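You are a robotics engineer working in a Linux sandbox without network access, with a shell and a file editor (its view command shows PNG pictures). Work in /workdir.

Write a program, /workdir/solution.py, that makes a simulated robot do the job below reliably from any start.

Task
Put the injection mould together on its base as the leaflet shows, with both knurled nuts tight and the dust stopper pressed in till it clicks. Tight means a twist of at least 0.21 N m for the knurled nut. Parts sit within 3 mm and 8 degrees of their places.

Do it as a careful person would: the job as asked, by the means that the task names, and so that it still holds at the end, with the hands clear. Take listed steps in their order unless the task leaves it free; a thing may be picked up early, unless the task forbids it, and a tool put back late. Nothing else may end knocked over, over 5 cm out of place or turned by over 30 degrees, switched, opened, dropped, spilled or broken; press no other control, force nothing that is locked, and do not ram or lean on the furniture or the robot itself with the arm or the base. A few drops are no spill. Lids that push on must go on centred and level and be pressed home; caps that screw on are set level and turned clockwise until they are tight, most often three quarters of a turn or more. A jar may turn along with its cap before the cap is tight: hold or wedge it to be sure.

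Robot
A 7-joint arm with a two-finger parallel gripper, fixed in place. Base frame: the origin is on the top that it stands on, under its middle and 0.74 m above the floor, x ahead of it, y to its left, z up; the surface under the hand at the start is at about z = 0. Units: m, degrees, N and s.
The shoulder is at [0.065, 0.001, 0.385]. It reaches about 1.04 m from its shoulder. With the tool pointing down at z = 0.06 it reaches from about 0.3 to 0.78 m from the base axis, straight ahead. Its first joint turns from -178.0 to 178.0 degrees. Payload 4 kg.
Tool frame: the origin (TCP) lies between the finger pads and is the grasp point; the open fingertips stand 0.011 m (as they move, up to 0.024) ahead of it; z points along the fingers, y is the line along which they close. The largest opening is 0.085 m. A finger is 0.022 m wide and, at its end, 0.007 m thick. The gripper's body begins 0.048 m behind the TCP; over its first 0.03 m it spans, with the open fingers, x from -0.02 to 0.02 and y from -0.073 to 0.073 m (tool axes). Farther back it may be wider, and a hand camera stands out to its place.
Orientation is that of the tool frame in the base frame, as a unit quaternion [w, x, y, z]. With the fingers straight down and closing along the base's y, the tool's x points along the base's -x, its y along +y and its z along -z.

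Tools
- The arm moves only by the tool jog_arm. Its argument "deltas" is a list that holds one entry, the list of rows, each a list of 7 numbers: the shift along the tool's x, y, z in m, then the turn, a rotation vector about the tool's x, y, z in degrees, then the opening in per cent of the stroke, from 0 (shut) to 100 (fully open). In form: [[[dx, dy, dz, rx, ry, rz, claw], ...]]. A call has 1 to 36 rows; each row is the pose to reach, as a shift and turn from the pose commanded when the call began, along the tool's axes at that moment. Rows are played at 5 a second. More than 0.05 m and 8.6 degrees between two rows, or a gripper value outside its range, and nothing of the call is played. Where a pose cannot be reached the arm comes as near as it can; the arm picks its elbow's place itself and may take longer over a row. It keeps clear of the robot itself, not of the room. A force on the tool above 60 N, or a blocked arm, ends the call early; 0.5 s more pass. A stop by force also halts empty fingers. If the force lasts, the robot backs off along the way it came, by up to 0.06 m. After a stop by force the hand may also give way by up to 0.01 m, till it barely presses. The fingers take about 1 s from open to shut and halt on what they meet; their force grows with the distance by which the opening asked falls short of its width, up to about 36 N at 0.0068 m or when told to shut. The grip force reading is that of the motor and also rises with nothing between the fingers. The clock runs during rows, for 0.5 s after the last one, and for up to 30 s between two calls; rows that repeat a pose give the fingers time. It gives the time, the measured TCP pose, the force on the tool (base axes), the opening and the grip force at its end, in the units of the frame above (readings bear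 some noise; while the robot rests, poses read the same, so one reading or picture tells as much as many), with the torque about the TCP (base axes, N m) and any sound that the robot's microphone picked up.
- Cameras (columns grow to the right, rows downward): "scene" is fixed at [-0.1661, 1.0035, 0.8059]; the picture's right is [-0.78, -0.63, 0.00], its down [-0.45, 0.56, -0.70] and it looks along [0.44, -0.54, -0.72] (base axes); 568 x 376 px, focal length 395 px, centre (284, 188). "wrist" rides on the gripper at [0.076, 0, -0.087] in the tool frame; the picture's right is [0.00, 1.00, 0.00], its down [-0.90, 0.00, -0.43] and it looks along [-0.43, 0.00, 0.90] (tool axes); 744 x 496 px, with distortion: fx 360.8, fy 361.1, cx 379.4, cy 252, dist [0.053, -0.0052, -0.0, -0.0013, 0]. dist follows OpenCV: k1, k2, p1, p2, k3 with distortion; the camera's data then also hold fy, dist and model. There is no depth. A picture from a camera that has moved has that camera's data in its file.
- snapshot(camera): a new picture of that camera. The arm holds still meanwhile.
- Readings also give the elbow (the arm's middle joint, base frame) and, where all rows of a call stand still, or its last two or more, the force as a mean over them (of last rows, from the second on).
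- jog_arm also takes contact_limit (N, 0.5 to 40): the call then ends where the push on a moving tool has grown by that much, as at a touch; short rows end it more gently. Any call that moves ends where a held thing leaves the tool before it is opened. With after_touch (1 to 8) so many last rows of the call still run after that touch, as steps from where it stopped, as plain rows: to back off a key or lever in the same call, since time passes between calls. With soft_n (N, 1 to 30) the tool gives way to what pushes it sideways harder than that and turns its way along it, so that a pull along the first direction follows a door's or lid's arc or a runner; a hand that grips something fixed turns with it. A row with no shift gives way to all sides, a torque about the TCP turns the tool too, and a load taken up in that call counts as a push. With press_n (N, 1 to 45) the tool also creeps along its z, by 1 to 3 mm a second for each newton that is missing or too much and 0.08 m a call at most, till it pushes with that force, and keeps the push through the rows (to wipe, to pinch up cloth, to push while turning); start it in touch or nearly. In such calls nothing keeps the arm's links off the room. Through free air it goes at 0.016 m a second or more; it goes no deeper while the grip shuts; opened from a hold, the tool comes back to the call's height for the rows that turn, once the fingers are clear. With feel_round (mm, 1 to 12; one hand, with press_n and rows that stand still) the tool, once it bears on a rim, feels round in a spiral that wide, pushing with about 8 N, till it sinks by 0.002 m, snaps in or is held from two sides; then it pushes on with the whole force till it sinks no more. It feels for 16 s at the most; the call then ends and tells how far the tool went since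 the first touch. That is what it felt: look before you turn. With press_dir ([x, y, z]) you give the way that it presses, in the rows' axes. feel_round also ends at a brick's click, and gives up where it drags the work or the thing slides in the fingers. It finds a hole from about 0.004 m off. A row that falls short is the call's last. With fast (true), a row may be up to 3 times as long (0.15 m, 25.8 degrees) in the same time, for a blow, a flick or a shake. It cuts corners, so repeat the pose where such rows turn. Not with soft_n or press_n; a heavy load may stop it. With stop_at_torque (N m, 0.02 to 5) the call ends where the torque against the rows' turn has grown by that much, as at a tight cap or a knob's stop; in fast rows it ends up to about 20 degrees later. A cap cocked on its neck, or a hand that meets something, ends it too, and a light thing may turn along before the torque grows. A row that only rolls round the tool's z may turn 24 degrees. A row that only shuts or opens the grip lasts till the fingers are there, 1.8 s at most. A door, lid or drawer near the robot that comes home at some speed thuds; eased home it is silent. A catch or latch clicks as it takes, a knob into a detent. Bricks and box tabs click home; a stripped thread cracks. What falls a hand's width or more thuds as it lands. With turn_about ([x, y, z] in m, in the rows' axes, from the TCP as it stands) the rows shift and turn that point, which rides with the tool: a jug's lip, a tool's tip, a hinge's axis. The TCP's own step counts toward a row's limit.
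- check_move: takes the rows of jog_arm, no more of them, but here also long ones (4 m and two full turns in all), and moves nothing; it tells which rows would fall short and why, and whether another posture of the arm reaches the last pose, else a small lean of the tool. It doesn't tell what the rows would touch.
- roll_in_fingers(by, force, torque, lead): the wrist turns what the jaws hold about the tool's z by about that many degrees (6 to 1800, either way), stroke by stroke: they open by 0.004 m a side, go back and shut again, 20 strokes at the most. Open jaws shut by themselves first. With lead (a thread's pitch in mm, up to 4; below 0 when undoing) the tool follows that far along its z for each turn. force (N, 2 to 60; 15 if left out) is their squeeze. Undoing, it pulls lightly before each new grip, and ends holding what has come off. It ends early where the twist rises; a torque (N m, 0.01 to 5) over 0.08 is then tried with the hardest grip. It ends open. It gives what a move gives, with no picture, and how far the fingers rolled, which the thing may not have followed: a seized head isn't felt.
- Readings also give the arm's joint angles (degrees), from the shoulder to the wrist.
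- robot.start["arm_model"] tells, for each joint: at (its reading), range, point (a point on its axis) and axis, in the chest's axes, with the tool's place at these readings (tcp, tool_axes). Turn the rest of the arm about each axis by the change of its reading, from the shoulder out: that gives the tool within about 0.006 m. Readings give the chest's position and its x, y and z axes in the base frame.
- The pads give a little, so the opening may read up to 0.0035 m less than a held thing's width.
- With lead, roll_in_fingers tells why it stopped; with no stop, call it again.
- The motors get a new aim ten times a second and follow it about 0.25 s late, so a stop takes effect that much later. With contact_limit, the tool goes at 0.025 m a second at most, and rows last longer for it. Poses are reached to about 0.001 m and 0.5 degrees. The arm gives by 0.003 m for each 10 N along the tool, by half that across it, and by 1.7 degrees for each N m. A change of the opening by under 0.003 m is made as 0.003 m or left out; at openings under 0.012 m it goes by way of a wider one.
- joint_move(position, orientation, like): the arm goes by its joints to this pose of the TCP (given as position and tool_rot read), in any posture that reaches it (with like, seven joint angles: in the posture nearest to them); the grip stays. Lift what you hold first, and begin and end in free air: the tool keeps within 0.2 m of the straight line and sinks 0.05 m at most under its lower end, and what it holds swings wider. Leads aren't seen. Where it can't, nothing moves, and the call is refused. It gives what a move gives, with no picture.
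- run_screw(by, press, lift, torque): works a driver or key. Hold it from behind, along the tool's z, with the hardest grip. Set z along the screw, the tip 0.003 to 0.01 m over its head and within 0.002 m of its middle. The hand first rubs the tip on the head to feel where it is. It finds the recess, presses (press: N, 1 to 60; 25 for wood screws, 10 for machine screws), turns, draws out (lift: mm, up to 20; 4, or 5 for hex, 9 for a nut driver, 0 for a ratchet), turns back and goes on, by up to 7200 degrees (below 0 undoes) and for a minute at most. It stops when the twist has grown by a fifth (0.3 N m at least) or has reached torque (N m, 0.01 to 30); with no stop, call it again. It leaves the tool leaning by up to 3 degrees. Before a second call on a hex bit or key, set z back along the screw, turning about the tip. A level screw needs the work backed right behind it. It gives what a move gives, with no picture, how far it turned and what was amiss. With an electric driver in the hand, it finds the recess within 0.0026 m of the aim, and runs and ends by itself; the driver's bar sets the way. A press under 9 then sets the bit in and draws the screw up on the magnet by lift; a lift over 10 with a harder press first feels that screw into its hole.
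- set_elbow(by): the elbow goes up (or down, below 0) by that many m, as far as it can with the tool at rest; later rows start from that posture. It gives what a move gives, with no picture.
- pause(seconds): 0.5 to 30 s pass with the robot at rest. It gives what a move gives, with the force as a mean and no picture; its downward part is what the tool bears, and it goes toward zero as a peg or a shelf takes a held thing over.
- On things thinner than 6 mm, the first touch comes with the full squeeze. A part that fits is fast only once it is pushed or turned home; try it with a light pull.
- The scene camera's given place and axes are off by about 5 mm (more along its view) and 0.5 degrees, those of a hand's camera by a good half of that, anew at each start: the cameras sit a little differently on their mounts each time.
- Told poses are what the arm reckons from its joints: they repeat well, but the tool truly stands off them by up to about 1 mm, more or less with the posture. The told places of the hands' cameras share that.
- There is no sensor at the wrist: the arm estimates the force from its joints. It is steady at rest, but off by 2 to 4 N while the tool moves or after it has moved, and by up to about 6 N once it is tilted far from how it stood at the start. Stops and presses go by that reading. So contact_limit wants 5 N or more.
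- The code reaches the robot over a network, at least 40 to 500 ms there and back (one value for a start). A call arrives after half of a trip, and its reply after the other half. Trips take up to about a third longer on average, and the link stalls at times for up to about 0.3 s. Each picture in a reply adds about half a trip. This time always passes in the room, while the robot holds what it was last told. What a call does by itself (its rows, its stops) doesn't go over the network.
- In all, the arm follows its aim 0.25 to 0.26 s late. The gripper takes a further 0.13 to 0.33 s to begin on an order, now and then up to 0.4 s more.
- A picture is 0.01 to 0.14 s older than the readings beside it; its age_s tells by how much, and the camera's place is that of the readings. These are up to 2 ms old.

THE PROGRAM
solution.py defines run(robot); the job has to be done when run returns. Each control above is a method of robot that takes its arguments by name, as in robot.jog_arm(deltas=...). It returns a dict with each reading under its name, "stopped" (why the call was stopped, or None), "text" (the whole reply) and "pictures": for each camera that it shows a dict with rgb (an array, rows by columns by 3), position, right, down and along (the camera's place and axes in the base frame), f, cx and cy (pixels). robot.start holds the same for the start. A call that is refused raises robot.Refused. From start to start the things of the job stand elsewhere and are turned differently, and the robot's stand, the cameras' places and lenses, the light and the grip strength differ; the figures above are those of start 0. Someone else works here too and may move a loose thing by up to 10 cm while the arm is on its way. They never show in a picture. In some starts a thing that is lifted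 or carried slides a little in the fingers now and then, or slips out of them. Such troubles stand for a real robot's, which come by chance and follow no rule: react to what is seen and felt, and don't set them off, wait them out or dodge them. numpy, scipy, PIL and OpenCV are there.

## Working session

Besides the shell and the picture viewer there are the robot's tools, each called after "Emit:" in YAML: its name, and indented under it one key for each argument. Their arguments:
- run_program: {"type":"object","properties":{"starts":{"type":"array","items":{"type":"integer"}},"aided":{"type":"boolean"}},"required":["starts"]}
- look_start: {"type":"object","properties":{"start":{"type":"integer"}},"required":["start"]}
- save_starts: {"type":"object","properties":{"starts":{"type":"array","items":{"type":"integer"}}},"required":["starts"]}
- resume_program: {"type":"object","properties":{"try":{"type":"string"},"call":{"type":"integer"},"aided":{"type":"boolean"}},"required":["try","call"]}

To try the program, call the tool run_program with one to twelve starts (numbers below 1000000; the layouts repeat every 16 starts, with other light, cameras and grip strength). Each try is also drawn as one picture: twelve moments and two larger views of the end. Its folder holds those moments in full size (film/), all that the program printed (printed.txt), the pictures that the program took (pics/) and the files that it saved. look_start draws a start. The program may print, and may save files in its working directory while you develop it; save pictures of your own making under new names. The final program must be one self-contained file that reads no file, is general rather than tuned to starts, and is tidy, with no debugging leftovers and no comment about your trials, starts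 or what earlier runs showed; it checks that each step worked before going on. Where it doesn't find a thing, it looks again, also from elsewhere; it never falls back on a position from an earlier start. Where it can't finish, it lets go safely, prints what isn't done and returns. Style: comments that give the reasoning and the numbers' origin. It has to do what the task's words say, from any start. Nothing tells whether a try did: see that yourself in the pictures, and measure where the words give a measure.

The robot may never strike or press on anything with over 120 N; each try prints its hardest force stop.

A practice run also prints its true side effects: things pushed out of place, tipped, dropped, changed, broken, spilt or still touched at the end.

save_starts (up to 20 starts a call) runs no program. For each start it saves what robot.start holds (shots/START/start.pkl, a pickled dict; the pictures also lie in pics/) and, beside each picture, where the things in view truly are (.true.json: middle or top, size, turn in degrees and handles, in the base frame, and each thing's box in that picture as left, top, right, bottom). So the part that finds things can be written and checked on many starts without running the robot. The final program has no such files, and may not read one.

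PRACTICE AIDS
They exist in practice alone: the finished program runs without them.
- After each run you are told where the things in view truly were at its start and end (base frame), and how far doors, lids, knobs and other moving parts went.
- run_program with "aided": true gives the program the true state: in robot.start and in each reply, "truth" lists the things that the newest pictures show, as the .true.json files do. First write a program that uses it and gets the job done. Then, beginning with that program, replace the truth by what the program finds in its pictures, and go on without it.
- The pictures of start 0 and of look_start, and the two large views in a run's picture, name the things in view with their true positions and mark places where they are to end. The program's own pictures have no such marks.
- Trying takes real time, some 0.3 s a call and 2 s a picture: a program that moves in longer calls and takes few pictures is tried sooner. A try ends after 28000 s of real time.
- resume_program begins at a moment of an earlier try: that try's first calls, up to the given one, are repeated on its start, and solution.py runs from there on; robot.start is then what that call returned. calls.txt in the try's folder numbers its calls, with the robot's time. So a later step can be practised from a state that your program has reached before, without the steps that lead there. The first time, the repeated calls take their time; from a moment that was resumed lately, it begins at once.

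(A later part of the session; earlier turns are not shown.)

```bash
cd /workdir && cat src/i_bench.py src/h_plan.py
```

```text
# ---------------------------------------------------------------------------------------------
# What is known about the table.
# ---------------------------------------------------------------------------------------------
class Trouble(Exception):
    """A move did not work out; the step can be tried again."""


class Bench:
    def __init__(self):
        self.things = [Thing("stand", np.eye(4))]
        self.mould = []      # the base and the parts that are home on it
        self.pictures = []   # those of the survey; they tell where the table top is
        self.last_seen = {}  # for each kind, where one went missing

    def known(self, kind):
        return [thing for thing in self.things if thing.kind == kind]

    def loose(self, kind):
        return [thing for thing in self.known(kind) if thing not in self.mould]

    def but(self, *left_out):
        return [thing for thing in self.things if thing not in left_out]

    def forget(self, thing):
        self.things.remove(thing)
        self.last_seen[thing.kind] = thing.middle

    def set_leaflet(self, scene):
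        if leaflet := find_leaflet(scene):
            self.things = self.but(*self.known("leaflet"), *self.known("prop"))
            self.things += [leaflet, Thing("prop", leaflet.pose @ inv(RESTS["leaflet"][0]))]

    def take_stock(self, scene, pictures):
        """Finds everything in the survey. The large coloured things come first, since seeing
        them from several places tells how the cameras truly sit."""
        self.pictures, mount = pictures, pictures[0].mount
        mount.learn_table(pictures)
        fixed = list(self.things)
        for picture in pictures:
            scan(picture, [picture], self.things, 0.46, ("blue", "red", "wood"))
            picture.guesses.clear()
        marks = [thing for thing in self.things if thing.kind in ("cavity", "ejector", "rack")]
        self.things = fixed + marks
        if marks:
            fit(marks, pictures, ON_TABLE, fixed, (8, 6, 4, 3, 2, 1.5), mount=mount)
            fit(marks, [scene], [0.01] * 6, fixed, (6, 5, 4, 3, 2, 1.5), mount=scene.mount)
            self.set_leaflet(scene)
        self.take_in(pictures, (0.62, 0.5, 0.42, 0.3))

    def take_in(self, pictures, merits=(0.4,), seat=None):
        """Adds what the pictures show of new things, the clearest first."""
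        for least in merits:
            for picture in pictures:
                scan(picture, pictures, self.things, least)
            if least == merits[0]:
                self.try_holes(pictures, seat)

    def try_holes(self, pictures, seat):
        """Looks for missing parts where they stand off the table: the pins in their rack, which
        may lie either way round, and the part that is due on its way down to its seat."""
        guesses = [Thing("pin", rack.pose @ shift(side * x, 0, 10))
                   for rack in self.known("rack") for side in (1, -1) for x in RACK_HOLES]
        if seat:
            guesses += [Thing(seat.kind, shift(z=lift) @ seat.pose) for lift in np.arange(0, 125 - seat.pose[2, 3], 3)]
        guesses = [thing for thing in guesses
                   if lacking(thing.kind, self.things) and judge(thing, pictures, self.things, IN_HOLE) > 0.42]
        for thing in sorted(guesses, key=lambda thing: -thing.merit):
            if lacking(thing.kind, self.things) and gap(thing, self.known(thing.kind)) > 0:
                self.things.append(thing)
                log('   hole', desc(thing))  # DEV

    def calibrate(self, close):
        """Close views from all sides fix the base, and the camera's seat on the hand."""
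        marks = [thing for thing in self.things if thing.kind in ("base", "ring", *PLATES) and all(
            view_of(thing, picture, self.things) < 0.6 or has_colour(thing, picture, self.things) > 0.5
            for picture in close)]
        quality = fit(marks, close + self.pictures, (3, 3, 0.3, 0.03, 0.03, 3), self.things, (4, 3, 2, 2, 1.5), mount=close[0].mount)
        log('calibrated', np.round(quality, 2))  # DEV
        self.pictures += close

    def refit(self, thing, picture):
        """Fits a loose thing anew; false if the picture shows that it is no longer there."""
        if view_of(thing, picture, self.things) < (0.35 if thing.kind == "pin" else 0.65):
            return True
        if thing.lean > 5 or thing.lowest > 2:
            play = (1.5, 1.5, 0.2, 0.5, 0.5, 0.5) if thing.kind == "pin" and thing.lean < 5 else (3, 3, 0.7, 3, 3, 6)
        else:
            play = (3, 3, 0.2, 0.2, 0.2, 3)
        before = thing.middle  # DEV
        judge(thing, [picture], self.things, play, (6, 4, 3, 2, 1.5))
        log('   refit', desc(thing), 'moved', thing.middle - before)  # DEV
        return thing.merit > (0.35 if thing.kind == "pin" else 0.27)

    def update(self, picture, held=None):
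        """Brings what is known up to date with a new picture: things may have been moved."""
        for thing in self.but(*self.mould, held):
            if thing.kind in COLOUR_OF and not self.refit(thing, picture):
                log('   gone', desc(thing))  # DEV
                self.forget(thing)
        self.take_in([picture])

    def mould_shift(self, picture):
        """How the mould seems moved in this picture. The error of the arm and of the camera's
        place is the same for the held part, so it drops out between the two."""
        whole = joined(self.mould)
        before = whole.pose
        quality = fit([whole], [picture], (0.7, 0.7, 0.3, 0.1, 0.1, 0.3), self.but(*self.mould), (3, 2, 1.5, 1.5))[0]
        log('   mould', round(quality, 2), (inv(before) @ whole.pose)[:3, 3], turn_of(inv(before) @ whole.pose))  # DEV
        return whole.pose @ inv(before)

    def free_spots(self, part):
        """Bare places on the table, within easy reach, nearest to the part first."""
        room = part.shape.radius + 40
        ring = circle(2 * room - 40, 0)[::3, :3]
        spots = []
        for reach, bearing in itertools.product(range(360, 660, 30), range(-100, 101, 5)):
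            spot = apply(turn(z=bearing), (reach, 0, 0)) + SHOULDER * (1, 1, 0)
            if (all(other.shape.distance(apply(inv(other.pose), [spot + 10 * UP]))[0] > room for other in self.but(part))
                    and any(picture.shows_table(spot + ring) for picture in self.pictures)):
                spots.append(spot)
        return sorted(spots, key=lambda spot: norm(spot - part.middle))

    def stages(self, part, seat):
        """Sets of poses on the table from which the part is easier to take to its seat, if given."""
        spots = self.free_spots(part)[:3]
        for spot in spots:
            goals = [shift(*spot) @ turn(z=yaw) for yaw in ([0] if part.kind in ROUND else range(0, 180, 30))]
            yield [goal for goal in goals if not seat or plan_seating(Thing(part.kind, goal), seat, self.but(part))]
        # What is upside down is first laid on its side.
        for spot, rest in itertools.product(spots, RESTS[part.kind]):
            if part.lean > 110 and abs(rest[2, 2]) < 0.1:
                yield [shift(*spot) @ turn(z=yaw) @ rest for yaw in range(0, 360, 30)]

    def plan(self, seat, hand):
        """The part to take next, and how: straight to the seat if that can be done, else to a
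        better place on the table; failing that, a neighbour that is in the way goes first."""
        parts = sorted(self.loose(seat.kind), key=lambda part: (part.merit < 0.45, norm(part.middle - hand)))
        # A part that has fallen onto the mould must be off it before another goes on.
        parts = [part for part in parts if gap(part, self.mould) < 3 and part.middle[2] > 25] or parts
        for part in parts:
            if plan := plan_seating(part, seat, self.things):
                return part, plan
        neighbours = [thing for thing in self.but(*self.mould, *parts) if thing.kind in PINCHES
                      and seat.kind not in PLATES and thing.lowest < 2 and gap(thing, parts, 50) < 50]
        for part in parts + sorted(neighbours, key=lambda thing: gap(thing, parts, 50)):
            skews = (0, 15, 30) if part.kind in ("spacer", "insert") or part.lean > 45 else (0,)
            for goals, skew in itertools.product(self.stages(part, part in parts and seat), skews):
                if plan := goals and plan_move(part, goals, self.things, skew=skew):
                    return part, plan
        return parts[0], None


# ---------------------------------------------------------------------------------------------
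# Planning grips.
# ---------------------------------------------------------------------------------------------
# For each kind, best first: the height of the pinch on the part, how far the fingertips reach
# past it, the yaw of the tool on the part, and the width there. The tips stay 2 mm or more above
# the table or a shoulder, and the palm above the posts and pins.
PINCHES = {
    "spacer": [(46, 6, 0, 56), (46, 6, 90, 26), (26, 6, 0, 56), (26, 6, 90, 26)],
    "insert": [(16, 3, 0, 35), (16, 3, 90, 20.6), (7, 3, 0, 40), (7, 3, 90, 26)],
    "ejector": [(6, 3.5, 0, 56)], "retainer": [(5, 2.3, 0, 56)],
    "core": [(10, 7, 0, 56)], "cavity": [(9, 6, 0, 56)],
    "pin": [(67, 5, 0, 6)], "spring": [(24, 6, 0, 16), (14, 4, 0, 16)], "nut": [(8, 5, 0, 29.4)],
    "bush": [(26, 5, 0, 26)], "ring": [(6, 3.5, 0, 52)], "stopper": [(14, 3.5, 0, 19.7)],
}
EITHER_WAY_UP = ("spacer", "spring", "nut")
STEEPEST = 52   # at a larger lean of the tool the wrist comes down on the table
HOVER = 70      # the camera's axis crosses the tool's about so far ahead of the TCP


@dataclasses.dataclass
class Plan:
    tool: np.ndarray    # the tool's pose in the part's frame
    width: float
    pick: np.ndarray    # the part's pose, turned within its symmetry to suit the grip
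    opening: float


def hand_at(pose, opening):
    return Thing("hand", pose, hand_shape(round(opening), True))


def alike(kind, pose):
    """The poses in which the part would look and fit the same."""
    step = 180
    if kind in ROUND:
        across = np.cross(UP, pose[:3, 2])
        if norm(across) < 0.15:
            step = 15
        else:  # its y is laid level, for the fingers to close along
            across /= norm(across)
            pose = frame(pose[:3, 3], np.c_[np.cross(across, pose[:3, 2]), across, pose[:3, 2]])
    poses = [pose @ turn(z=yaw) for yaw in range(0, 360, step)]
    if kind in EITHER_WAY_UP and pose[2, 2] < 0.5:
        poses += [other @ shift(z=SHAPES[kind].high[2]) @ turn(y=180) for other in poses]
    return poses


def grips(kind, lean):
    """The ways to hold a part that leans so far, as (cost, tool pose in its frame, width)."""
    found = []
    for (rank, (height, depth, yaw, width)), tilt, shallower, aside in itertools.product(
            enumerate(PINCHES[kind]), np.arange(-135, 136, 7.5), (0, 2), (0, 2.5, -2.5, 6.5, -6.5)):
        if abs(abs(tilt) - lean) <= STEEPEST:
            tool = (shift(z=height) @ turn(z=yaw) @ turn(y=tilt) @ DOWN
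                    @ shift(aside, 0, depth - shallower - fingertip(width)))
            found.append((abs(tilt) / 8 + 1.5 * rank + shallower + abs(aside) / 3, tool, width))
    return sorted(found, key=lambda grip: grip[0])


def best_stand(poses, tool, width, things, steepest, short=0.0, spares=(12, 6)):
    """Of the part's poses, that in which the hand best gets in and out, with the opening for it.

    short: so far above its place the part may be let go, if the hand cannot follow further.
    """
    choices = []
    for pose in poses:
        hand = shift(z=short) @ pose @ tool
        if (abs(hand[2, 1]) < 0.75 and angle(hand[:3, 2], -UP) < steepest + 0.5
                and reachable(hand) and reachable(hand @ shift(z=-HOVER)) and reachable(shift(z=120) @ hand)):
            choices.append((max(abs(stance(hand)[5]) - 60, 0) / 25 + abs(stance(hand)[5]) / 200, pose, hand))
    best = None
    for cost, pose, hand in sorted(choices, key=lambda choice: choice[0]):
        if hand_at(hand, width).lowest < 1.2:
            continue
        for spare in spares:
            if best and best[0] <= cost + (spares[0] - spare) / 4:
                break
            room = 8.0
            for back in (0, 8, 16, 30, 50, HOVER):
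                room = gap(hand_at(hand @ shift(z=-back), width + spare), things, room)
                if room > 1.5 and back:
                    room = gap(hand_at(shift(z=back) @ hand, width), things, room)
                if room <= 1.5:
                    break
            total = cost + (spares[0] - spare) / 4 + (8 - room)
            if room > 1.5 and not (best and best[0] <= total):
                best = (total, pose, width + spare)
    return best


def plan_move(part, goals, things, steepest=STEEPEST, skew=0):
    """The best grip that takes the part from where it is to one of the goals, or None.

    skew: the fingers come so many degrees askew, and turn the part as they shut.
    """
    others = [thing for thing in things if thing is not part]
    picks, puts = alike(part.kind, part.pose), [pose for goal in goals for pose in alike(part.kind, goal)]
    spares = (12, 6)
    if skew:
        picks = [shift(*part.middle) @ turn(z=side * skew) @ shift(*-part.middle) @ pose for pose in picks for side in (1, -1)]
        spares = (9 + 0.65 * skew,)
    model, best = Thing(part.kind, np.eye(4)), None
    for cost, tool, width in grips(part.kind, min(angle(pose[:3, 2], UP) for pose in picks)):
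        if best and cost > min(best[0], best[2] + 3):
            break
        if gap(hand_at(tool, width + 1.5), [model], 1.0) < 0.1:
            continue
        pick = best_stand(picks, tool, width, others, STEEPEST, spares=spares)
        put = pick and best_stand(puts, tool, width, others, steepest, 2.5)
        if put and not (best and best[0] <= cost + pick[0] + put[0]):
            best = (cost + pick[0] + put[0], Plan(tool, width, *pick[1:]), best[2] if best else cost)


def steepest_for(kind):
    """A nut is turned about the tool's axis, so the tool must stand upright on it."""
    return 0 if kind == "nut" else STEEPEST


def plan_seating(part, seat, things):
    return plan_move(part, [seat.pose], things, steepest_for(part.kind))


def plan_hook(plate, things):
    """For a plate that lies across at the edge of the arm's reach: where the shut fingers hook
    the far side near one end, and where they draw it to. That turns the plate by some 40 degrees."""
    others = [thing for thing in things if thing is not plate]
    fixed = [thing for thing in others if thing.kind not in PINCHES]
    pose = max(alike(plate.kind, plate.pose), key=lambda pose: pose[:2, 1] @ (plate.middle - SHOULDER)[:2])
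    choices = []
    for end, lean, behind in itertools.product((1, -1), range(0, 51, 5), range(14, 50, 3)):
        tool = (pose @ shift(end * (plate.shape.high[0] - 18), plate.shape.high[1] + behind)
                @ turn(z=90) @ turn(y=-lean) @ DOWN)
        tool = shift(z=3 - hand_at(tool, 0).lowest) @ tool
        drawn = shift(*(-(behind + 45) * pose[:3, 1])) @ tool
        if reachable(tool) and reachable(shift(z=HOVER) @ tool) and gap(hand_at(tool, 0), things) > 5:
            turned = Thing(plate.kind, pose @ shift(y=-22) @ turn(z=-end * 40))
            if min(gap(turned, fixed), gap(hand_at(drawn, 0), fixed)) > 5:
                choices.append((lean / 5 + behind / 3 - min(gap(turned, others), gap(hand_at(drawn, 0), others)), tool, drawn))
    return min(choices, key=lambda choice: choice[0])[1:] if choices else None
```

```bash
cd /workdir && cat src/a_geom.py src/b_shape.py src/c_parts.py src/d_hand.py src/g_arm.py
```

```text
import collections
import dataclasses
import functools
import itertools

import cv2
import numpy as np
from scipy.spatial.transform import Rotation

# ---------------------------------------------------------------------------------------------
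# Frames. Lengths are in mm and angles in degrees; a pose is a 4 x 4 matrix.
# ---------------------------------------------------------------------------------------------
UP = np.array([0.0, 0.0, 1.0])


def frame(place=(0, 0, 0), axes=None):
    pose = np.eye(4)
    pose[:3, 3] = place
    if axes is not None:
        pose[:3, :3] = axes
    return pose


def shift(x=0.0, y=0.0, z=0.0):
    return frame((x, y, z))


def turn(x=0.0, y=0.0, z=0.0):
    """The turn by the rotation vector (x, y, z)."""
    return frame(axes=cv2.Rodrigues(np.radians([x, y, z], dtype=float))[0])


def turn_of(pose):
    return Rotation.from_matrix(pose[:3, :3]).as_rotvec(degrees=True)


def inv(pose):
    return frame(-pose[:3, :3].T @ pose[:3, 3], pose[:3, :3].T)


def apply(pose, points):
    return np.asarray(points, float) @ pose[:3, :3].T + pose[:3, 3]


def norm(vectors):
    return np.linalg.norm(vectors, axis=-1)


def yaw_of(pose):
    return np.degrees(np.arctan2(pose[1, 0], pose[0, 0]))


def angle(a, b):
    return np.degrees(np.arctan2(norm(np.cross(a, b)), np.dot(a, b)))


def wrap(degrees, period=360.0):
    return (degrees + period / 2) % period - period / 2


# ---------------------------------------------------------------------------------------------
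# Shapes: boxes and cylinders that stand along their own z, with the edges that a camera sees.
# ---------------------------------------------------------------------------------------------
def box(length, width, z0, z1, x=0.0, y=0.0):
    return (x, y, (z0 + z1) / 2, length / 2, width / 2, (z1 - z0) / 2, 0)


def rod(diameter, z0, z1, x=0.0, y=0.0):
    return (x, y, (z0 + z1) / 2, diameter / 2, diameter / 2, (z1 - z0) / 2, 1)


def line(a, b, step, weight=1.0):
    """Edge samples, one a row: place (3), direction (3), weight."""
    a, b = np.array(a, float), np.array(b, float)
    count = max(2, round(norm(b - a) / step))
    share = (np.arange(count)[:, None] + 0.5) / count
    return np.c_[a + share * (b - a), np.tile((b - a) / norm(b - a), (count, 1)), [weight] * count]


def circle(diameter, z, x=0.0, y=0.0, weight=1.0):
    phase = np.linspace(0, 2 * np.pi, int(np.clip(1.6 * diameter, 12, 48)), endpoint=False)
    c, s, level = np.cos(phase), np.sin(phase), np.zeros_like(phase)
    return np.c_[x + c * diameter / 2, y + s * diameter / 2, level + z, -s, c, level, level + weight]


def oblong(length, width, z, x=0.0, y=0.0, weight=1.0):
    corners = [(x + i * length / 2, y + j * width / 2, z) for i, j in ((1, 1), (-1, 1), (-1, -1), (1, -1))]
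    step = np.clip((length + width) / 40, 2, 5)
    return np.vstack([line(corners[k - 1], corners[k], step, weight) for k in range(4)])


class Shape:
    """Solids (for hiding and for clearance) and marks, the rims of holes and pockets."""
    FAINT = 0.3  # weight of side and foot edges: the metal sides mirror the table

    def __init__(self, solids, marks=()):
        self.solids, self.marks = np.array(solids, float), marks
        self.cages = []
        for x, y, z, a, b, h, is_rod in solids:
            edges = [circle(2 * a, level, x, y, weight) if is_rod else oblong(2 * a, 2 * b, level, x, y, weight)
                     for level, weight in ((z + h, 1.0), (z - h, self.FAINT))]
            if not is_rod:
                edges += [line((x + i, y + j, z - h), (x + i, y + j, z + h), 5, self.FAINT)
                          for i in (a, -a) for j in (b, -b)]
            self.cages.append(np.vstack(edges))
        self.edges = np.vstack([*self.cages, *marks])
        hoops = [circle(2 * a, level, x, y) for x, y, z, a, _, h, is_rod in solids if is_rod and a > 28
                 for level in np.arange(z - h + 20, z + h, 20)]
        self.points = np.vstack([*self.cages, *hoops])[:, :3]
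        self.low = (self.solids[:, :3] - self.solids[:, 3:6]).min(0)
        self.high = (self.solids[:, :3] + self.solids[:, 3:6]).max(0)
        self.middle = (self.low + self.high) / 2
        self.radius = norm(self.high - self.middle)

    def outline(self, eye):
        """The edge samples that can be seen from eye, with the flanks of the cylinders."""
        edges = [self.edges]
        for x, y, z, r, _, h, _ in self.solids[self.solids[:, 6] > 0]:
            distance = np.hypot(eye[0] - x, eye[1] - y)
            if distance > 1.5 * r:
                for side in (1, -1):
                    phase = np.arctan2(eye[1] - y, eye[0] - x) + side * np.arccos(r / distance)
                    u, v = x + r * np.cos(phase), y + r * np.sin(phase)
                    edges.append(line((u, v, z - h), (u, v, z + h), np.clip(h / 5, 1.5, 3), 0.6))
        edges = np.vstack(edges)
        return edges[~self.hides(edges[:, :3], eye, -0.15)]

    def hides(self, points, eye, grow=0.0):
        """Which of the points lie behind or in a solid, seen from eye."""
        start = points[:, None] - self.solids[:, :3]
        way = (eye - points)[:, None] + 1e-9
        half = self.solids[:, 3:6] + grow
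        one, two = (-half - start) / way, (half - start) / way
        enter, leave = np.minimum(one, two).max(2), np.maximum(one, two).min(2)
        square = (way[..., :2] ** 2).sum(2)
        nearest = -(start[..., :2] * way[..., :2]).sum(2) / square
        chord = nearest ** 2 - ((start[..., :2] ** 2).sum(2) - half[:, 0] ** 2) / square
        root, is_rod = np.sqrt(np.maximum(chord, 0)), self.solids[:, 6] > 0
        enter = np.where(is_rod, np.maximum(enter, nearest - root), enter)
        leave = np.where(is_rod, np.minimum(leave, nearest - root + 2 * root), leave)
        return (np.maximum(enter, 0) < np.minimum(leave, 1)).any(1)

    def distance(self, points):
        """How far each point is from the nearest solid; below zero inside."""
        off = np.abs(points[:, None] - self.solids[:, :3])
        out = off - self.solids[:, 3:6]
        is_rod = self.solids[:, 6] > 0
        out[:, is_rod, 0] = norm(off[:, is_rod, :2]) - self.solids[is_rod, 3]
        out[:, is_rod, 1] = -1e3
        return (norm(np.maximum(out, 0)) + np.minimum(out.max(2), 0)).min(1)


class Thing:
    def __init__(self, kind, pose, shape=None):
        self.kind, self.pose, self.shape = kind, pose, shape or SHAPES[kind]
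        self.merit = 0.0

    @property
    def middle(self):
        return apply(self.pose, self.shape.middle)

    @property
    def lean(self):
        return angle(self.pose[:3, 2], UP)

    @property
    def lowest(self):
        return apply(self.pose, self.shape.points)[:, 2].min()


def gap(one, others, most=20.0):
    """The least distance from a thing to the others, up to most; below zero where they overlap."""
    for other in others:
        if norm(one.middle - other.middle) < one.shape.radius + other.shape.radius + most:
            for body, probe in ((one, other), (other, one)):
                points = apply(inv(body.pose) @ probe.pose, probe.shape.points)
                rim = max(most, 0)
                points = points[((points > body.shape.low - rim) & (points < body.shape.high + rim)).all(1)]
                if len(points):
                    most = min(most, body.shape.distance(points).min())
                if most < -5:
                    return most
    return most


def joined(things):
    """Things that are square with the first of them, as one."""
    solids, marks = [], []
    for thing in things:
        place = (inv(things[0].pose) @ thing.pose)[:3, 3]
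        solids += [solid + np.r_[place, np.zeros(4)] for solid in thing.shape.solids]
        marks += [mark + np.r_[place, np.zeros(4)] for mark in thing.shape.marks]
    return Thing(things[0].kind, things[0].pose, Shape(solids, marks))


# ---------------------------------------------------------------------------------------------
# The parts, as measured with the hand's camera. Each stands on z = 0, long side along x.
# ---------------------------------------------------------------------------------------------
POSTS, GUIDES, POCKETS = (-70, 70), (-44, 44), (-20, 20)
PINS = [(x, y) for x in POCKETS for y in (-11, 11)]
RACK_HOLES = (-110, -70, -30, 10)

SHAPES = {
    "base": Shape([box(205.4, 89.8, 0, 18.7)]  # up to the chamfer; the top is at 20
                  + [rod(12, 20, 107, x) for x in POSTS] + [rod(6, 107, 121, x) for x in POSTS]
                  + [rod(8, 20, 68, x) for x in GUIDES]
                  + [rod(10, 20, 24, x, y) for x in (-93, 93) for y in (-36, 36)]),
    "rack": Shape([box(260, 44, 0, 24)],
                  [circle(12.8, 24, x) for x in (*RACK_HOLES, 60)] + [circle(7.9, 24, 112)]),
    "spacer": Shape([box(26, 56, 0, 52)], [circle(12.8, 52)]),
    "ejector": Shape([box(110, 56, 0, 12)],
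                     [circle(8.8, 12, x) for x in GUIDES] + [circle(12.6, 12, x, y) for x, y in PINS]),
    "pin": Shape([rod(12, 0, 5), rod(6, 5, 73), rod(4.2, 73, 76)]),
    "retainer": Shape([box(110, 56, 0, 10)],
                      [circle(8.8, 10, x) for x in GUIDES] + [circle(7.1, 10, x, y) for x, y in PINS]),
    "spring": Shape([rod(16, 0, 29.2)], [circle(8.8, 29.2)]),
    "core": Shape([box(166, 56, 0, 20)],
                  [circle(12.6, 20, x) for x in POSTS] + [oblong(26.8, 40.8, 20, x) for x in POCKETS]),
    "insert": Shape([box(26, 40, 0, 11), box(20.6, 35, 11, 20)], [circle(7.2, 20, 0, y) for y in (-11, 11)]),
    "cavity": Shape([box(166, 56, 0, 18)], [circle(12.6, 18, x) for x in (0, *POSTS)]),
    "nut": Shape([rod(29.7, 0, 16)], [circle(8.5, 16)]),
    "bush": Shape([rod(12, 0, 18), rod(26, 18, 34)], [circle(7.6, 34)]),
    "ring": Shape([rod(52, 0, 12)], [circle(26.9, 12)]),
    "stopper": Shape([rod(7, 0, 8), rod(19.7, 8, 20)]),
    "leaflet": Shape([box(420, 297, -12, 0)]),
    "prop": Shape([box(440, 330, 0, 5, y=100)]),  # the leaflet's prop and the strip behind it
    # The robot's own foot, column, plate, pole and first link.
    "stand": Shape([rod(240, 0, 15), rod(210, 15, 73), box(210, 346, 73, 103, 16, 43),
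                    rod(60, 103, 900, -55, 168), rod(110, 103, 450, 60, 0)]),
}


def resting(kind, tip_x=0.0, tip_y=0.0):
    """The pose of a part that is tipped so and rests on the table with its middle over the origin."""
    shape, tipped = SHAPES[kind], turn(tip_x, tip_y)
    x, y, _ = apply(tipped, shape.middle)
    return shift(-x, -y, -apply(tipped, shape.points)[:, 2].min()) @ tipped


# How each kind can come to rest. A headed part also lies on its head's rim and its other end.
RESTS = {kind: [resting(kind, *tip) for tip in tips] for kind, tips in {
    "base": [()], "rack": [()], "ejector": [()], "retainer": [()], "core": [()], "cavity": [()],
    "ring": [()], "leaflet": [(59, 0)],
    "spacer": [(), (90, 0), (0, 90)],
    "insert": [(), (90, 0), (0, 90), (180, 0)],
    "pin": [(), (0, 93)],
    "spring": [(), (0, 90)],
    "nut": [(), (0, 90)],
    "bush": [(), (0, 69), (0, 90), (0, 180)],
    "stopper": [(), (0, 20), (0, 52), (0, 90), (0, 180)],
}.items()}
ROUND = ("pin", "spring", "nut", "bush", "ring", "stopper")
PLATES = ("ejector", "retainer", "core", "cavity")
COUNTS = {**dict.fromkeys(RESTS, 1), "spacer": 2, "pin": 4, "spring": 2, "insert": 2, "nut": 2}


def lacking(kind, things):
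    return sum(thing.kind == kind for thing in things) < COUNTS[kind]


# ---------------------------------------------------------------------------------------------
# The hand, in the tool frame, as measured in side views.
# ---------------------------------------------------------------------------------------------
def fingertip(opening):
    """How far the fingertips stand ahead of the TCP: they swing on links 57 mm long."""
    return np.sqrt(57.15 ** 2 - (opening / 2 - 5.2) ** 2) - 32.3


WRIST = [rod(78, -330, -103),
         box(24, 36, -122, -85, x=-43),    # fitting opposite the camera
         box(34, 30, -115, -86, x=82),     # camera
         box(32, 12, -126, -103, x=54),    # its bracket
         box(46, 94, -172, -140, x=58)]    # housing on the wrist


@functools.lru_cache(None)
def hand_shape(opening, with_wrist=False):
    tip, inner = fingertip(opening), opening / 2
    solids = [box(39, 60, -103, -48), box(39, 146, -95, -62)]
    for side in (1, -1):
        solids += [box(22, 7.5, tip - 7, tip, y=side * (inner + 3.75)),
                   box(22, 13, tip - 40, tip - 7, y=side * (inner + 6.5)),
                   box(30, 32, tip - 56, tip - 39, y=side * (inner + 15.5)),
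                   box(39, 10 + 0.55 * inner, -64, tip - 50, y=side * (9 + 0.725 * inner)),
                   box(24, 34, -64, tip - 50, y=side * (inner + 29))]
    return Shape(solids + WRIST * with_wrist)


# ---------------------------------------------------------------------------------------------
# The arm. Its sizes are those of robot.start["arm_model"].
# ---------------------------------------------------------------------------------------------
SHOULDER = np.array([60.0, 0.0, 385.0])
HAND_LENGTH = 309.5     # from the wrist joint to the TCP
STROKE = 85.0
DOWN = turn(x=180)      # fingers down, camera toward +x
REST = np.array([300.0, 0, 350, 0, -35, 0])  # a stance well above everything on the table
ROW_MM, ROW_DEGREES = 44.0, 7.5  # a little under what jog_arm takes


def stance(pose):
    """A tool pose in terms that suit the arm: the wrist's distance and bearing from the shoulder,
    the TCP's height, the swing from straight down (two numbers), and the twist about the tool,
    which is zero with the camera away from the robot and is about the last joint's angle."""
    x, y, _ = pose[:3, 3] - HAND_LENGTH * pose[:3, 2] - SHOULDER
    bearing = np.degrees(np.arctan2(y, x))
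    local = turn(z=-bearing) @ pose
    axis = np.cross(-UP, local[:3, 2])
    swing = axis / (norm(axis) + 1e-12) * angle(-UP, local[:3, 2])
    return np.array([np.hypot(x, y), bearing, pose[2, 3], *swing[:2], yaw_of(turn(*-swing) @ local)])


def pose_of(stance):
    distance, bearing, height, swing_x, swing_y, twist = stance
    pose = turn(z=bearing) @ turn(swing_x, swing_y) @ turn(z=twist) @ DOWN
    pose[:3, 3] = SHOULDER + apply(turn(z=bearing), (distance, 0, 0)) + HAND_LENGTH * pose[:3, 2]
    pose[2, 3] = height
    return pose


def reachable(pose):
    """The elbow's range lets the wrist be 243 to 735 mm from the shoulder; the last joint turns
    175 degrees either way. Both are kept with a margin."""
    distance, bearing, height, _, _, twist = stance(pose)
    stretch = np.hypot(distance, height - HAND_LENGTH * pose[2, 2] - SHOULDER[2])
    return distance > 255 and stretch < 728 and abs(twist) < 160 and abs(bearing) < 150


def straight(start, end, step=ROW_MM):
    """Poses along the straight way from start (left out) to end."""
    spin = turn_of(inv(start) @ end)
    way = end[:3, 3] - start[:3, 3]
    count = int(max(norm(way) / step, norm(spin) / ROW_DEGREES)) + 1
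    return [shift(*way * k / count) @ start @ turn(*spin * k / count) for k in range(1, count + 1)]


def sweep(start, end):
    """Poses from one stance (left out) to another: the way that the joints would take."""
    count = 1
    while True:
        poses = [pose_of(start + (end - start) * k / count) for k in range(count + 1)]
        steps = [inv(a) @ b for a, b in zip(poses, poses[1:])]
        excess = max(max(norm(s[:3, 3]) / ROW_MM, norm(turn_of(s)) / ROW_DEGREES) for s in steps)
        if excess <= 1:
            return poses[1:]
        count = int(count * excess) + 1


class Arm:
    """Rows count from the pose last commanded, the aim, which no reply tells. The joints move in
    small steps, so the measured pose lies round the aim at random; a Kalman filter tracks it."""
    SCATTER = np.diag(np.square([0.35, 0.35, 0.5, 0.2, 0.2, 0.2]))  # mm and degrees, as measured

    def __init__(self, robot):
        self.robot, self.mount, self.opening = robot, Mount(), STROKE
        self.restart(robot.start)

    def read(self, reply):
        w, x, y, z = reply["tool_rot"]
        self.pose = frame(1000 * np.array(reply["position"]), Rotation.from_quat([x, y, z, w]).as_matrix())
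        self.reply, self.width = reply, 1000 * reply["width"]
        log_reply(self)  # DEV

    def restart(self, reply):
        """After a call that chose its own end, only the measured pose tells where the aim is."""
        self.read(reply)
        self.aim, self.doubt = self.pose, 9 * self.SCATTER

    def track(self, aim, free):
        """Carries the doubt over to a new aim; in free air, the measured pose corrects it."""
        back = inv(aim) @ self.aim
        carry = np.kron(np.eye(2), back[:3, :3])
        carry[:3, 3:] = np.radians(np.cross(back[:3, 3], back[:3, :3].T).T)
        self.aim, self.doubt = aim, carry @ self.doubt @ carry.T + self.SCATTER / 100
        if free:
            miss = inv(aim) @ self.pose
            gain = self.doubt @ np.linalg.inv(self.doubt + self.SCATTER)
            change = gain @ np.r_[miss[:3, 3], turn_of(miss)]
            self.aim, self.doubt = aim @ shift(*change[:3]) @ turn(*change[3:]), self.doubt - gain @ self.doubt
            log('      . miss', miss[:3, 3], turn_of(miss), 'change', change)  # DEV

    @property
    def stance(self):
        """As stance(), but with the twist counted the way round that the wrist is really wound."""
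        now = stance(self.aim)
        *_, roll, bend, last = self.reply["joint angles"]
        wound = last + roll * np.cos(np.radians(bend))
        now[5] = wound + wrap(now[5] - wound)
        return now

    def rows(self, poses):
        steps = [inv(self.aim) @ pose for pose in poses]
        return [[[*map(float, step[:3, 3] / 1000), *map(float, turn_of(step)), 100 * self.opening / STROKE]
                 for step in steps]]

    def play(self, poses, **options):
        """Goes through the poses; false if it was stopped or fell short."""
        for first in range(0, len(poses), 22):  # 22 rows turn by less than half a turn
            part = poses[first:first + 22]
            self.read(self.robot.jog_arm(deltas=self.rows(part + part[-1:]), **options))
            miss = inv(self.pose) @ part[-1]
            if self.reply["stopped"] or norm(miss[:3, 3]) > 6 or norm(turn_of(miss)) > 2:
                self.restart(self.reply)
                return False
            self.track(part[-1], free=not options)
        return True

    def go(self, pose, step=ROW_MM, **options):
        return self.play(straight(self.aim, pose, step), **options)

    def press(self, force, poses=None, **options):
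        """Presses straight down, however the tool leans."""
        down = (self.aim[:3, :3].T @ -UP).tolist()
        rows = self.rows(poses or [self.aim] * 10)
        self.restart(self.robot.jog_arm(deltas=rows, press_n=force, press_dir=down, **options))

    def roll(self, by, torque):
        """Turns a nut clockwise, following a pitch of 1 mm; tells why it stopped, if it did."""
        self.restart(self.robot.roll_in_fingers(by=by, force=30, torque=torque, lead=1.0))
        self.opening = self.width
        return self.reply["stopped"] or ""

    def set_fingers(self, opening):
        self.opening = float(np.clip(opening, 0, STROKE))
        self.read(self.robot.jog_arm(deltas=self.rows([self.aim] * 3)))

    def raise_elbow(self):
        """The arm lets its elbow sink sideways over time, which eats up the wrist's range."""
        wrist = self.pose[:3, 3] - HAND_LENGTH * self.pose[:3, 2] - SHOULDER
        elbow = 1000 * np.array(self.reply["elbow"]) - SHOULDER
        if angle(np.cross(wrist, elbow), np.cross(wrist, UP)) > 20:
            self.restart(self.robot.set_elbow(by=0.3))

    @property
    def tangled(self):
        """Where the tool comes in line with the forearm, the wrist's first joint may swing half
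        round; it is then close to its end, and so is the last joint."""
        return abs(self.reply["joint angles"][4]) > 100

    def untangle(self):
        """At REST the tool is nearly in line again, so those two joints turn back on the spot."""
        bearing = self.stance[1]
        pose = pose_of(REST + (0, bearing, 0, 0, 0, 0))
        x, y, z, w = Rotation.from_matrix(pose[:3, :3]).as_quat().tolist()
        self.restart(self.robot.joint_move(position=(pose[:3, 3] / 1000).tolist(), orientation=[w, x, y, z],
                                           like=[float(bearing), 8, 0, 122, 0, 15, 0]))

    def look(self):
        data = self.robot.snapshot(camera="wrist")["pictures"]["wrist"]
        keep_picture(self, data)  # DEV
        return Picture(data, self.mount, self.pose, self.width)
```

```bash
cd /workdir && cat src/e_fit.py src/f_find.py
```

```text
# ---------------------------------------------------------------------------------------------
# Pictures, and fitting the shapes' edges to them.
# ---------------------------------------------------------------------------------------------
# Hues against the table's, as tests on (red over green, blue over green).
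COLOURS = {
    "table": lambda r, b: (abs(r) < 0.06) & (abs(b) < 0.07),
    "grey": lambda r, b: (b > 0.07) & (b < 0.4) & (r > -0.22) & (r < 0.05),
    "wood": lambda r, b: (r > 0.09) & (r < 0.45) & (b > -0.42) & (b < -0.08),
    "yellow": lambda r, b: (b < -0.36) & (r > -0.15) & (r < 0.55),
    "red": lambda r, b: r > 0.55,
    "blue": lambda r, b: (r < -0.3) & (b > 0.4),
}


class Mount:
    """What is learnt about a camera: where it truly sits, from where it is told to sit, and the
    hue that the table has in its pictures (the logarithms of red and of blue over green)."""

    def __init__(self):
        self.error = np.eye(4)
        self.table = np.array([0.06, -0.17])  # beige

    def learn_table(self, pictures):
        hues = np.vstack([picture.hue[::4, ::4].reshape(-1, 2) for picture in pictures])
        for spread in (0.12, 0.07, 0.05):
            alike = (np.abs(hues - self.table) < spread).all(1)
            if alike.any():
                self.table = np.median(hues[alike], 0)


class Picture:
    def __init__(self, data, mount=None, tool=None, opening=85.0):
        self.rgb = np.asarray(data["rgb"], np.float32)
        axes = Rotation.from_matrix(np.c_[data["right"], data["down"], data["along"]]).as_matrix()
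        self.told = frame(1000 * np.array(data["position"]), axes)
        self.mount = mount or Mount()
        self.focal = np.array([data["f"], data.get("fy", data["f"])])
        self.centre = np.array([data["cx"], data["cy"]])
        self.lens = np.array(data.get("dist", np.zeros(5)), float)
        self.size = np.array(self.rgb.shape[1::-1])
        self.tool, self.hand = tool, hand_shape(round(opening))
        logs = np.log(cv2.GaussianBlur(self.rgb, (0, 0), 0.9) + 8)
        self.hue, self.masks, self.guesses = logs[..., ::2] - logs[..., 1:2], {}, {}

    @property
    def pose(self):
        return self.told @ self.mount.error

    @property
    def eye(self):
        return self.pose[:3, 3]

    def project(self, points):
        local = apply(inv(self.pose), points)
        # Points behind the camera or far to its side are sent well out of the picture.
        x, y = np.moveaxis(np.clip(local[..., :2] / np.maximum(local[..., 2:], 1e-3), -1.6, 1.6), -1, 0)
        k1, k2, p1, p2, k3 = self.lens
        r = x * x + y * y
        gain = 1 + r * (k1 + r * (k2 + r * k3))
        return self.centre + self.focal * np.stack([x * gain + 2 * p1 * x * y + p2 * (r + 2 * x * x),
                                                    y * gain + 2 * p2 * x * y + p1 * (r + 2 * y * y)], -1)

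    def rays(self, pixels):
        flat = (np.array(pixels, float).reshape(-1, 1, 2) - self.centre) / self.focal
        flat = cv2.undistortPoints(flat, np.eye(3), self.lens).reshape(-1, 2)
        return np.c_[flat, np.ones(len(flat))] @ self.pose[:3, :3].T

    def on_level(self, pixels, z=0.0):
        rays = self.rays(pixels)
        return self.eye + rays * (z - self.eye[2]) / np.minimum(rays[:, 2:], -1e-3)

    def sample(self, pixels, image=None):
        pixels = np.asarray(pixels, np.float32)
        return cv2.remap(self.rgb if image is None else image, pixels[..., 0], pixels[..., 1],
                         cv2.INTER_LINEAR, borderMode=cv2.BORDER_REPLICATE)

    def sees(self, points, others=()):
        """Which points are in the picture and hidden neither by the hand nor by other things."""
        pixels = self.project(points)
        seen = ((pixels > 4) & (pixels < self.size - 5)).all(1)
        if self.tool is not None:
            into = inv(self.tool)
            seen &= ~self.hand.hides(apply(into, points), apply(into, self.eye), 1.0)
        for other in others:
            into = inv(other.pose)
            seen &= ~other.shape.hides(apply(into, points), apply(into, self.eye), -0.1)
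        return seen

    def coloured(self, colour):
        if colour not in self.masks:
            self.masks[colour] = COLOURS[colour](*np.moveaxis(self.hue - self.mount.table, 2, 0))
        return self.masks[colour]

    def shows_table(self, points):
        if not self.sees(points).all():
            return False
        columns, rows = np.round(self.project(points)).astype(int).T
        return self.coloured("table")[rows, columns].all()

    def shadow(self, shape, pose, grow=0):
        """The mask of the pixels that a shape covers, grown by so many pixels."""
        mask = np.zeros(self.rgb.shape[:2], np.uint8)
        for cage in shape.cages:
            points = apply(pose, cage[:, :3])
            points = points[apply(inv(self.pose), points)[:, 2] > 5]
            if len(points):
                hull = cv2.convexHull(np.round(self.project(points)).astype(np.int32))
                cv2.fillConvexPoly(mask, hull, 1)
        return cv2.dilate(mask, np.ones((2 * grow + 1,) * 2, np.uint8)) > 0

    def grain(self):
        """The edges' directions as doubled angles, so that either sign of a step counts alike."""
        smooth = cv2.GaussianBlur(self.rgb, (0, 0), 0.7)
        u, v = (cv2.Sobel(smooth, -1, *order) / 8 for order in ((1, 0), (0, 1)))
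        power = (u * u + v * v).sum(2) + (0.02 * (norm(smooth) + 60)) ** 2
        return (u * u - v * v).sum(2) / power, 2 * (u * v).sum(2) / power

    def find_edges(self, thing, reach, others):
        """Looks across each edge of the thing, reach pixels either way, for a step in colour.

        Returns the edge points, the pixels per mm that they move across the edge, how many
        pixels off the step lies, how clear it is (0 to 1) and the points' own weights.
        """
        edges = thing.shape.outline(apply(inv(thing.pose), self.eye))
        points = apply(thing.pose, edges[:, :3])
        seen = self.sees(points, others)
        edges, points = edges[seen], points[seen]
        if not len(points):
            return points, points, np.zeros(0), np.zeros(0), np.zeros(0)
        pixels = self.project(points)
        slope = np.stack([self.project(points + 0.1 * axis) - pixels for axis in np.eye(3)], 2) / 0.1
        along = np.einsum("nij,nj->ni", slope, edges[:, 3:6] @ thing.pose[:3, :3].T)
        along /= norm(along)[:, None] + 1e-9
        across = along[:, ::-1] * (1, -1)
        steps = np.arange(-reach - 1.5, reach + 1.6, 0.5)
        track = pixels[:, None] + steps[:, None] * across[:, None]
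        colour = sum(self.sample(track + k * along[:, None]) for k in (-1, 0, 1)) / 3
        change = norm(colour[:, 4:] - colour[:, :-4] + colour[:, 3:-1] - colour[:, 1:-3])
        steps = steps[2:-2]
        # Steps count by their share of the brightness there, so dark parts do as well as bright.
        contrast = change / (norm(colour[:, 2:-2]) + 60)
        peak = (change[:, 1:-1] >= change[:, :-2]) & (change[:, 1:-1] >= change[:, 2:])
        clear = (contrast ** 2 / (contrast ** 2 + 0.12 ** 2))[:, 1:-1] * peak
        merit = clear * contrast[:, 1:-1] ** 0.3 * np.exp(-0.7 * (steps[1:-1] / reach) ** 2)
        best, rows = merit.argmax(1), np.arange(len(points))
        before, at, after = (change[rows, best + k] for k in range(3))
        between = np.clip((after - before) / (4 * at - 2 * before - 2 * after + 1e-6), -0.5, 0.5)
        return (points, np.einsum("ni,nij->nj", across, slope), steps[best + 1] + 0.5 * between,
                clear[rows, best], edges[:, 6])


def near_line_of_sight(thing, others, eye):
    """Those of the other things that may stand between the eye and the thing."""
    way = eye - thing.middle
    found = []
    for other in others:
        off = other.middle - thing.middle
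        miss = norm(off - way * np.clip(off @ way / (way @ way), 0, 1))
        if other is not thing and miss < other.shape.radius + thing.shape.radius:
            found.append(other)
    return found


def fit(things, pictures, play, others=(), reaches=(5, 4, 3, 2, 2, 1.5), axes=None, mount=None):
    """Moves the things till their edges lie on those in the pictures (robust Gauss-Newton).

    play: how far each may be off, as standard deviations along and about x, y, z of the base
    frame or of the given axes. With mount, the camera's seat on the hand is fitted as well.
    Returns, for each thing, the share of its visible edges that were found.
    """
    axes = np.eye(3) if axes is None else axes
    spread = np.tile(play, len(things)).astype(float)
    if mount:
        spread = np.r_[spread, 5, 5, 5, 0.6, 0.6, 0.6]  # twice the error that the task states
    moved = np.zeros(len(spread))
    for reach in reaches:
        rows, offs, weights, owners, nominal = [], [], [], [], []
        for picture, (k, thing) in itertools.product(pictures, enumerate(things)):
            hiding = near_line_of_sight(thing, {*others, *things}, picture.eye)
            points, slope, off, clear, weight = picture.find_edges(thing, reach, hiding)
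            row = np.zeros((len(points), len(spread)))
            spin = np.radians(np.cross(points - thing.middle, slope))
            row[:, 6 * k:6 * k + 6] = np.c_[slope @ axes, spin @ axes]
            if mount:
                camera = picture.pose[:3, :3]
                spin = np.radians(np.cross(points - picture.eye, slope))
                row[:, -6:] = -np.c_[slope @ camera, spin @ camera]
            rows.append(row)
            offs.append(off)
            weights.append(clear * weight)
            nominal.append(weight)
            owners.append(np.full(len(points), k))
        rows, offs, weights, owners, nominal = map(np.concatenate, (rows, offs, weights, owners, nominal))
        step = np.zeros(len(spread))
        for scale in np.array([1.0, 0.6, 0.4, 0.3, 0.3]) * reach:
            weight = weights / (1 + ((offs - rows @ step) / scale) ** 2) ** 2
            step = np.linalg.solve(rows.T @ (rows * weight[:, None]) + np.diag(spread ** -2),
                                   rows.T @ (weight * offs) - moved * spread ** -2)
        moved += step
        for k, thing in enumerate(things):
            slide, spin = axes @ step[6 * k:6 * k + 3], axes @ step[6 * k + 3:6 * k + 6]
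            thing.pose = shift(*(thing.middle + slide)) @ turn(*spin) @ shift(*-thing.middle) @ thing.pose
        if mount:
            mount.error = mount.error @ shift(*step[-6:-3]) @ turn(*step[-3:])
    found = weights * np.exp(-((offs - rows @ step) / 1.0) ** 2)
    return [found[owners == k].sum() / (nominal[owners == k].sum() + 3) for k in range(len(things))]


# ---------------------------------------------------------------------------------------------
# Finding things: a patch of colour tells where to look, the edges tell what lies there and how.
# ---------------------------------------------------------------------------------------------
KINDS = {"blue": ["cavity"], "red": ["ejector", "stopper"], "yellow": ["insert", "ring", "spring"],
         "wood": ["rack"], "grey": ["base", "core", "retainer", "spacer", "nut", "bush", "pin"]}
COLOUR_OF = {kind: colour for colour, kinds in KINDS.items() for kind in kinds}
# How far a guess may be off, along and about x, y and z, in mm and degrees.
ON_TABLE, FALLEN, IN_HOLE = (8, 8, 0.3, 0.3, 0.3, 8), (5, 5, 0.5, 3, 3, 8), (0.6, 0.6, 2, 0.7, 0.7, 0.7)


def match(kind, rest, picture, patch):
    """Slides the outline of a thing over a patch, turned every way; returns the two best guesses."""
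    shape = SHAPES[kind]
    rows, columns = np.nonzero(patch)
    centre = np.array([columns.mean(), rows.mean()])
    level = apply(rest, shape.solids[shape.solids[:, 3:6].prod(1).argmax(), :3])[2]
    spot = picture.on_level(centre, level)[0] * (1, 1, 0)
    radius = shape.radius * picture.focal[0] / norm(spot - picture.eye)
    # Scaled down so that a turn of half a step moves the outline by less than two pixels.
    scale = min(1.0, 26 / radius)
    half = int(1.6 * radius * scale) + 3
    slide = int(scale * (max(np.ptp(rows), np.ptp(columns)) / 3 + 0.4 * radius)) + 2
    size = 2 * (half + slide) + 1
    windows = []
    for field, gain in zip((*picture.grain, patch.astype(np.float32)), (scale ** -0.5, scale ** -0.5, 0.4)):
        field = cv2.getRectSubPix(field, (round(size / scale),) * 2, tuple(centre))
        field = cv2.GaussianBlur(cv2.resize(field, (size, size), interpolation=cv2.INTER_AREA), (0, 0), 0.8)
        windows.append(np.lib.stride_tricks.sliding_window_view(gain * field, (2 * slide + 1,) * 2))
    upright = abs(rest[2, 2]) > 0.99
    sweep = 1 if kind in ROUND and upright else 360 if kind in (*ROUND, "rack") or not upright else 180
    guesses = []
    for yaw in range(0, sweep, 12 if radius < 20 else 6):
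        pose = shift(*spot) @ turn(z=yaw) @ rest
        edges = shape.outline(apply(inv(pose), picture.eye))
        pixels = picture.project(apply(pose, edges[:, :3]))
        along = picture.project(apply(pose, edges[:, :3] + 0.1 * edges[:, 3:6])) - pixels
        u, v = (along / (norm(along)[:, None] + 1e-9)).T
        inside = (pixels + pixels[::-1] + pixels.mean(0)) / 3
        score = 0
        for window, points, weight in zip(windows, (pixels, pixels, inside), (v * v - u * u, -2 * u * v, 1)):
            cells = np.clip(np.round((points - centre) * scale).astype(int) + half, 0, 2 * half)
            weight = (weight * edges[:, 6] / edges[:, 6].sum()).astype(np.float32)
            score = score + np.tensordot(weight, window[cells[:, 1], cells[:, 0]], 1)
        _, score, _, cell = cv2.minMaxLoc(score)
        guesses.append((score, yaw, centre + (np.array(cell) - slide) / scale))
    best = []
    for score, yaw, pixel in sorted(guesses, key=lambda guess: -guess[0]):
        if len(best) < 2 and all(abs(wrap(yaw - other[1], sweep)) > 20 for other in best):
            best.append((score, yaw, picture.on_level(pixel, level)[0] * (1, 1, 0)))
    return [(score, Thing(kind, shift(*place) @ turn(z=yaw) @ rest)) for score, yaw, place in best]


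def find_leaflet(scene):
    """The leaflet is the largest patch of fine dark print on white in the scene camera's picture."""
    light = scene.rgb.mean(2)
    paper = cv2.morphologyEx(light, cv2.MORPH_CLOSE, np.ones((5, 5), np.uint8))
    ink = (light < 0.8 * paper) & (paper > 0.8 * np.median(light)) & (norm(scene.hue) < 0.3)
    for patch in split(cv2.GaussianBlur(ink.astype(np.float32), (0, 0), 6) > 0.1, 2000):
        for _, leaflet in match("leaflet", RESTS["leaflet"][0], scene, patch):
            if fit([leaflet], [scene], (30, 30, 0.3, 0.3, 0.3, 8), reaches=(8, 6, 4, 3, 2, 2))[0] > 0.45:
                return leaflet
    return None


def split(mask, least):
    """The connected patches of at least so many pixels, largest first."""
    _, labels, sizes, _ = cv2.connectedComponentsWithStats(mask.astype(np.uint8), connectivity=4)
    sizes = sizes[1:, cv2.CC_STAT_AREA]
    return [labels == k + 1 for k in np.argsort(-sizes) if sizes[k] >= least]


def unexplained(picture, things):
    """The mask of the open table top, and for each colour what no known thing accounts for."""
    table = np.zeros(picture.rgb.shape[:2], np.uint8)
    pieces = split(picture.coloured("table"), table.size / 50)
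    if pieces:
        cv2.fillConvexPoly(table, cv2.convexHull(cv2.findNonZero(np.any(pieces, 0).astype(np.uint8))), 1)
    table = table > 0
    hand = picture.shadow(picture.hand, picture.tool, 5) | picture.shadow(SHAPES["stand"], np.eye(4), 2)
    masks = {colour: picture.coloured(colour) & ~hand for colour in KINDS}
    for thing in things:
        if thing.kind in ("leaflet", "prop"):
            table &= ~picture.shadow(thing.shape, thing.pose, 5)
        elif thing.kind in COLOUR_OF:
            free = ~picture.shadow(thing.shape, thing.pose, 2)
            # Holes look grey, and the rim of a coloured part looks like wood.
            for colour in ("grey", "wood", COLOUR_OF[thing.kind]):
                masks[colour] &= free
    return table | hand, {colour: cv2.morphologyEx((mask & table).astype(np.uint8), cv2.MORPH_OPEN, np.ones((3, 3))) > 0
                          for colour, mask in masks.items()}


def view_of(thing, picture, things):
    """The share of the thing's outline that the picture can show."""
    points = apply(thing.pose, thing.shape.points[::3])
    return picture.sees(points, near_line_of_sight(thing, things, picture.eye)).mean()


def has_colour(thing, picture, things):
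    """The share of the thing's colour in what the picture shows of its upper side."""
    shape, random = thing.shape, np.random.default_rng(0)
    points = random.uniform(shape.low, shape.high, (400, 3))
    points = apply(thing.pose, points[shape.distance(points) < -0.8])
    points[:, 2] = 0.25 * points[:, 2] + 0.75 * points[:, 2].max()
    points = points[picture.sees(points, near_line_of_sight(thing, things, picture.eye))]
    columns, rows = np.round(picture.project(points)).astype(int).T
    return picture.coloured(COLOUR_OF[thing.kind])[rows, columns].sum() / (len(points) + 1)


def judge(thing, pictures, things, play, reaches=(3, 2, 1.5)):
    """Fits a thing to the nearest pictures that show its place, and gives it a merit from 0 to 1:
    the share of its edges that are found, if it has the right colour."""
    share = 0.3 if thing.kind == "pin" or thing.lowest > 5 else 0.6
    witnesses = [picture for picture in pictures if view_of(thing, picture, things) > share]
    witnesses = sorted(witnesses, key=lambda picture: norm(picture.eye - thing.middle))[:4]
    thing.merit = fit([thing], witnesses, play, things, reaches)[0] if witnesses else 0.0
    if witnesses and thing.kind != "pin":  # a polished pin has the colour of what is round it
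        thing.merit *= min(1, 2 * np.mean([has_colour(thing, picture, things) for picture in witnesses]))
    return thing.merit


def identify(patch, colour, picture, pictures, things):
    """The things that may explain a patch, best first, judged by all pictures of its place."""
    rows, columns = np.nonzero(patch)
    spot = picture.on_level((columns.mean(), rows.mean()))[0] * (1, 1, 0)
    found = []
    for fallen in (False, True):
        guesses = []
        for kind in KINDS[colour]:
            for rest in RESTS[kind][1:] * lacking(kind, things) if fallen else RESTS[kind][:1]:
                # Only the top of a metal part may show its colour, and patches may run together.
                if 0.12 < patch.sum() / (picture.shadow(SHAPES[kind], shift(*spot) @ rest).sum() + 1) < 2.5:
                    guesses += match(kind, rest, picture, patch)
        for _, thing in sorted(guesses, key=lambda guess: -guess[0])[:5]:
            if view_of(thing, picture, things) > 0.5:
                play = FALLEN if fallen else ON_TABLE
                fit([thing], [picture], play, things, (4, 3, 2))
                judge(thing, pictures, things, play)
                explains = (picture.shadow(thing.shape, thing.pose, 2) & patch).sum() / patch.sum()
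                thing.merit *= min(1, 1.3 * explains) * (0.9 if fallen else 1)
                DBG(thing, explains)  # DEV
                found.append(thing)
        if any(thing.merit > 0.6 for thing in found):
            break
    return sorted(found, key=lambda thing: -thing.merit)


def scan(picture, pictures, things, least, colours=tuple(KINDS)):
    """Adds what is new in the picture to the list of things, if its merit is at least so high."""

    def believed(thing):
        # A piece of a large part can look like a fallen small one, so those are believed last.
        if thing.merit < least or (thing.lean > 5 and least > 0.45):
            return False
        # A small part may lie in a hole of a part of another colour.
        rivals = [other for other in things if COLOUR_OF.get(other.kind, colour) == colour]
        return (lacking(thing.kind, things) or (thing.merit > 0.6 and thing.lean < 5)) and gap(thing, rivals) > -4

    table, masks = unexplained(picture, things)
    for colour in colours:
        mask = masks[colour]
        while patches := split(mask, 20):
            patch = patches[0]
            key = cv2.boundingRect(patch.astype(np.uint8))
            around = (cv2.dilate(patch.astype(np.uint8), np.ones((7, 7))) > 0) & ~patch
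            # A sliver of the floor, the wall or the leaflet has the table on one side only.
            if key not in picture.guesses and table[around].mean() > 0.72:
                picture.guesses[key] = identify(patch, colour, picture, pictures, things)
            thing = next(filter(believed, picture.guesses.get(key, ())), None)
            if thing:
                things.append(thing)
            mask &= ~(picture.shadow(thing.shape, thing.pose, 2) if thing else patch)
```

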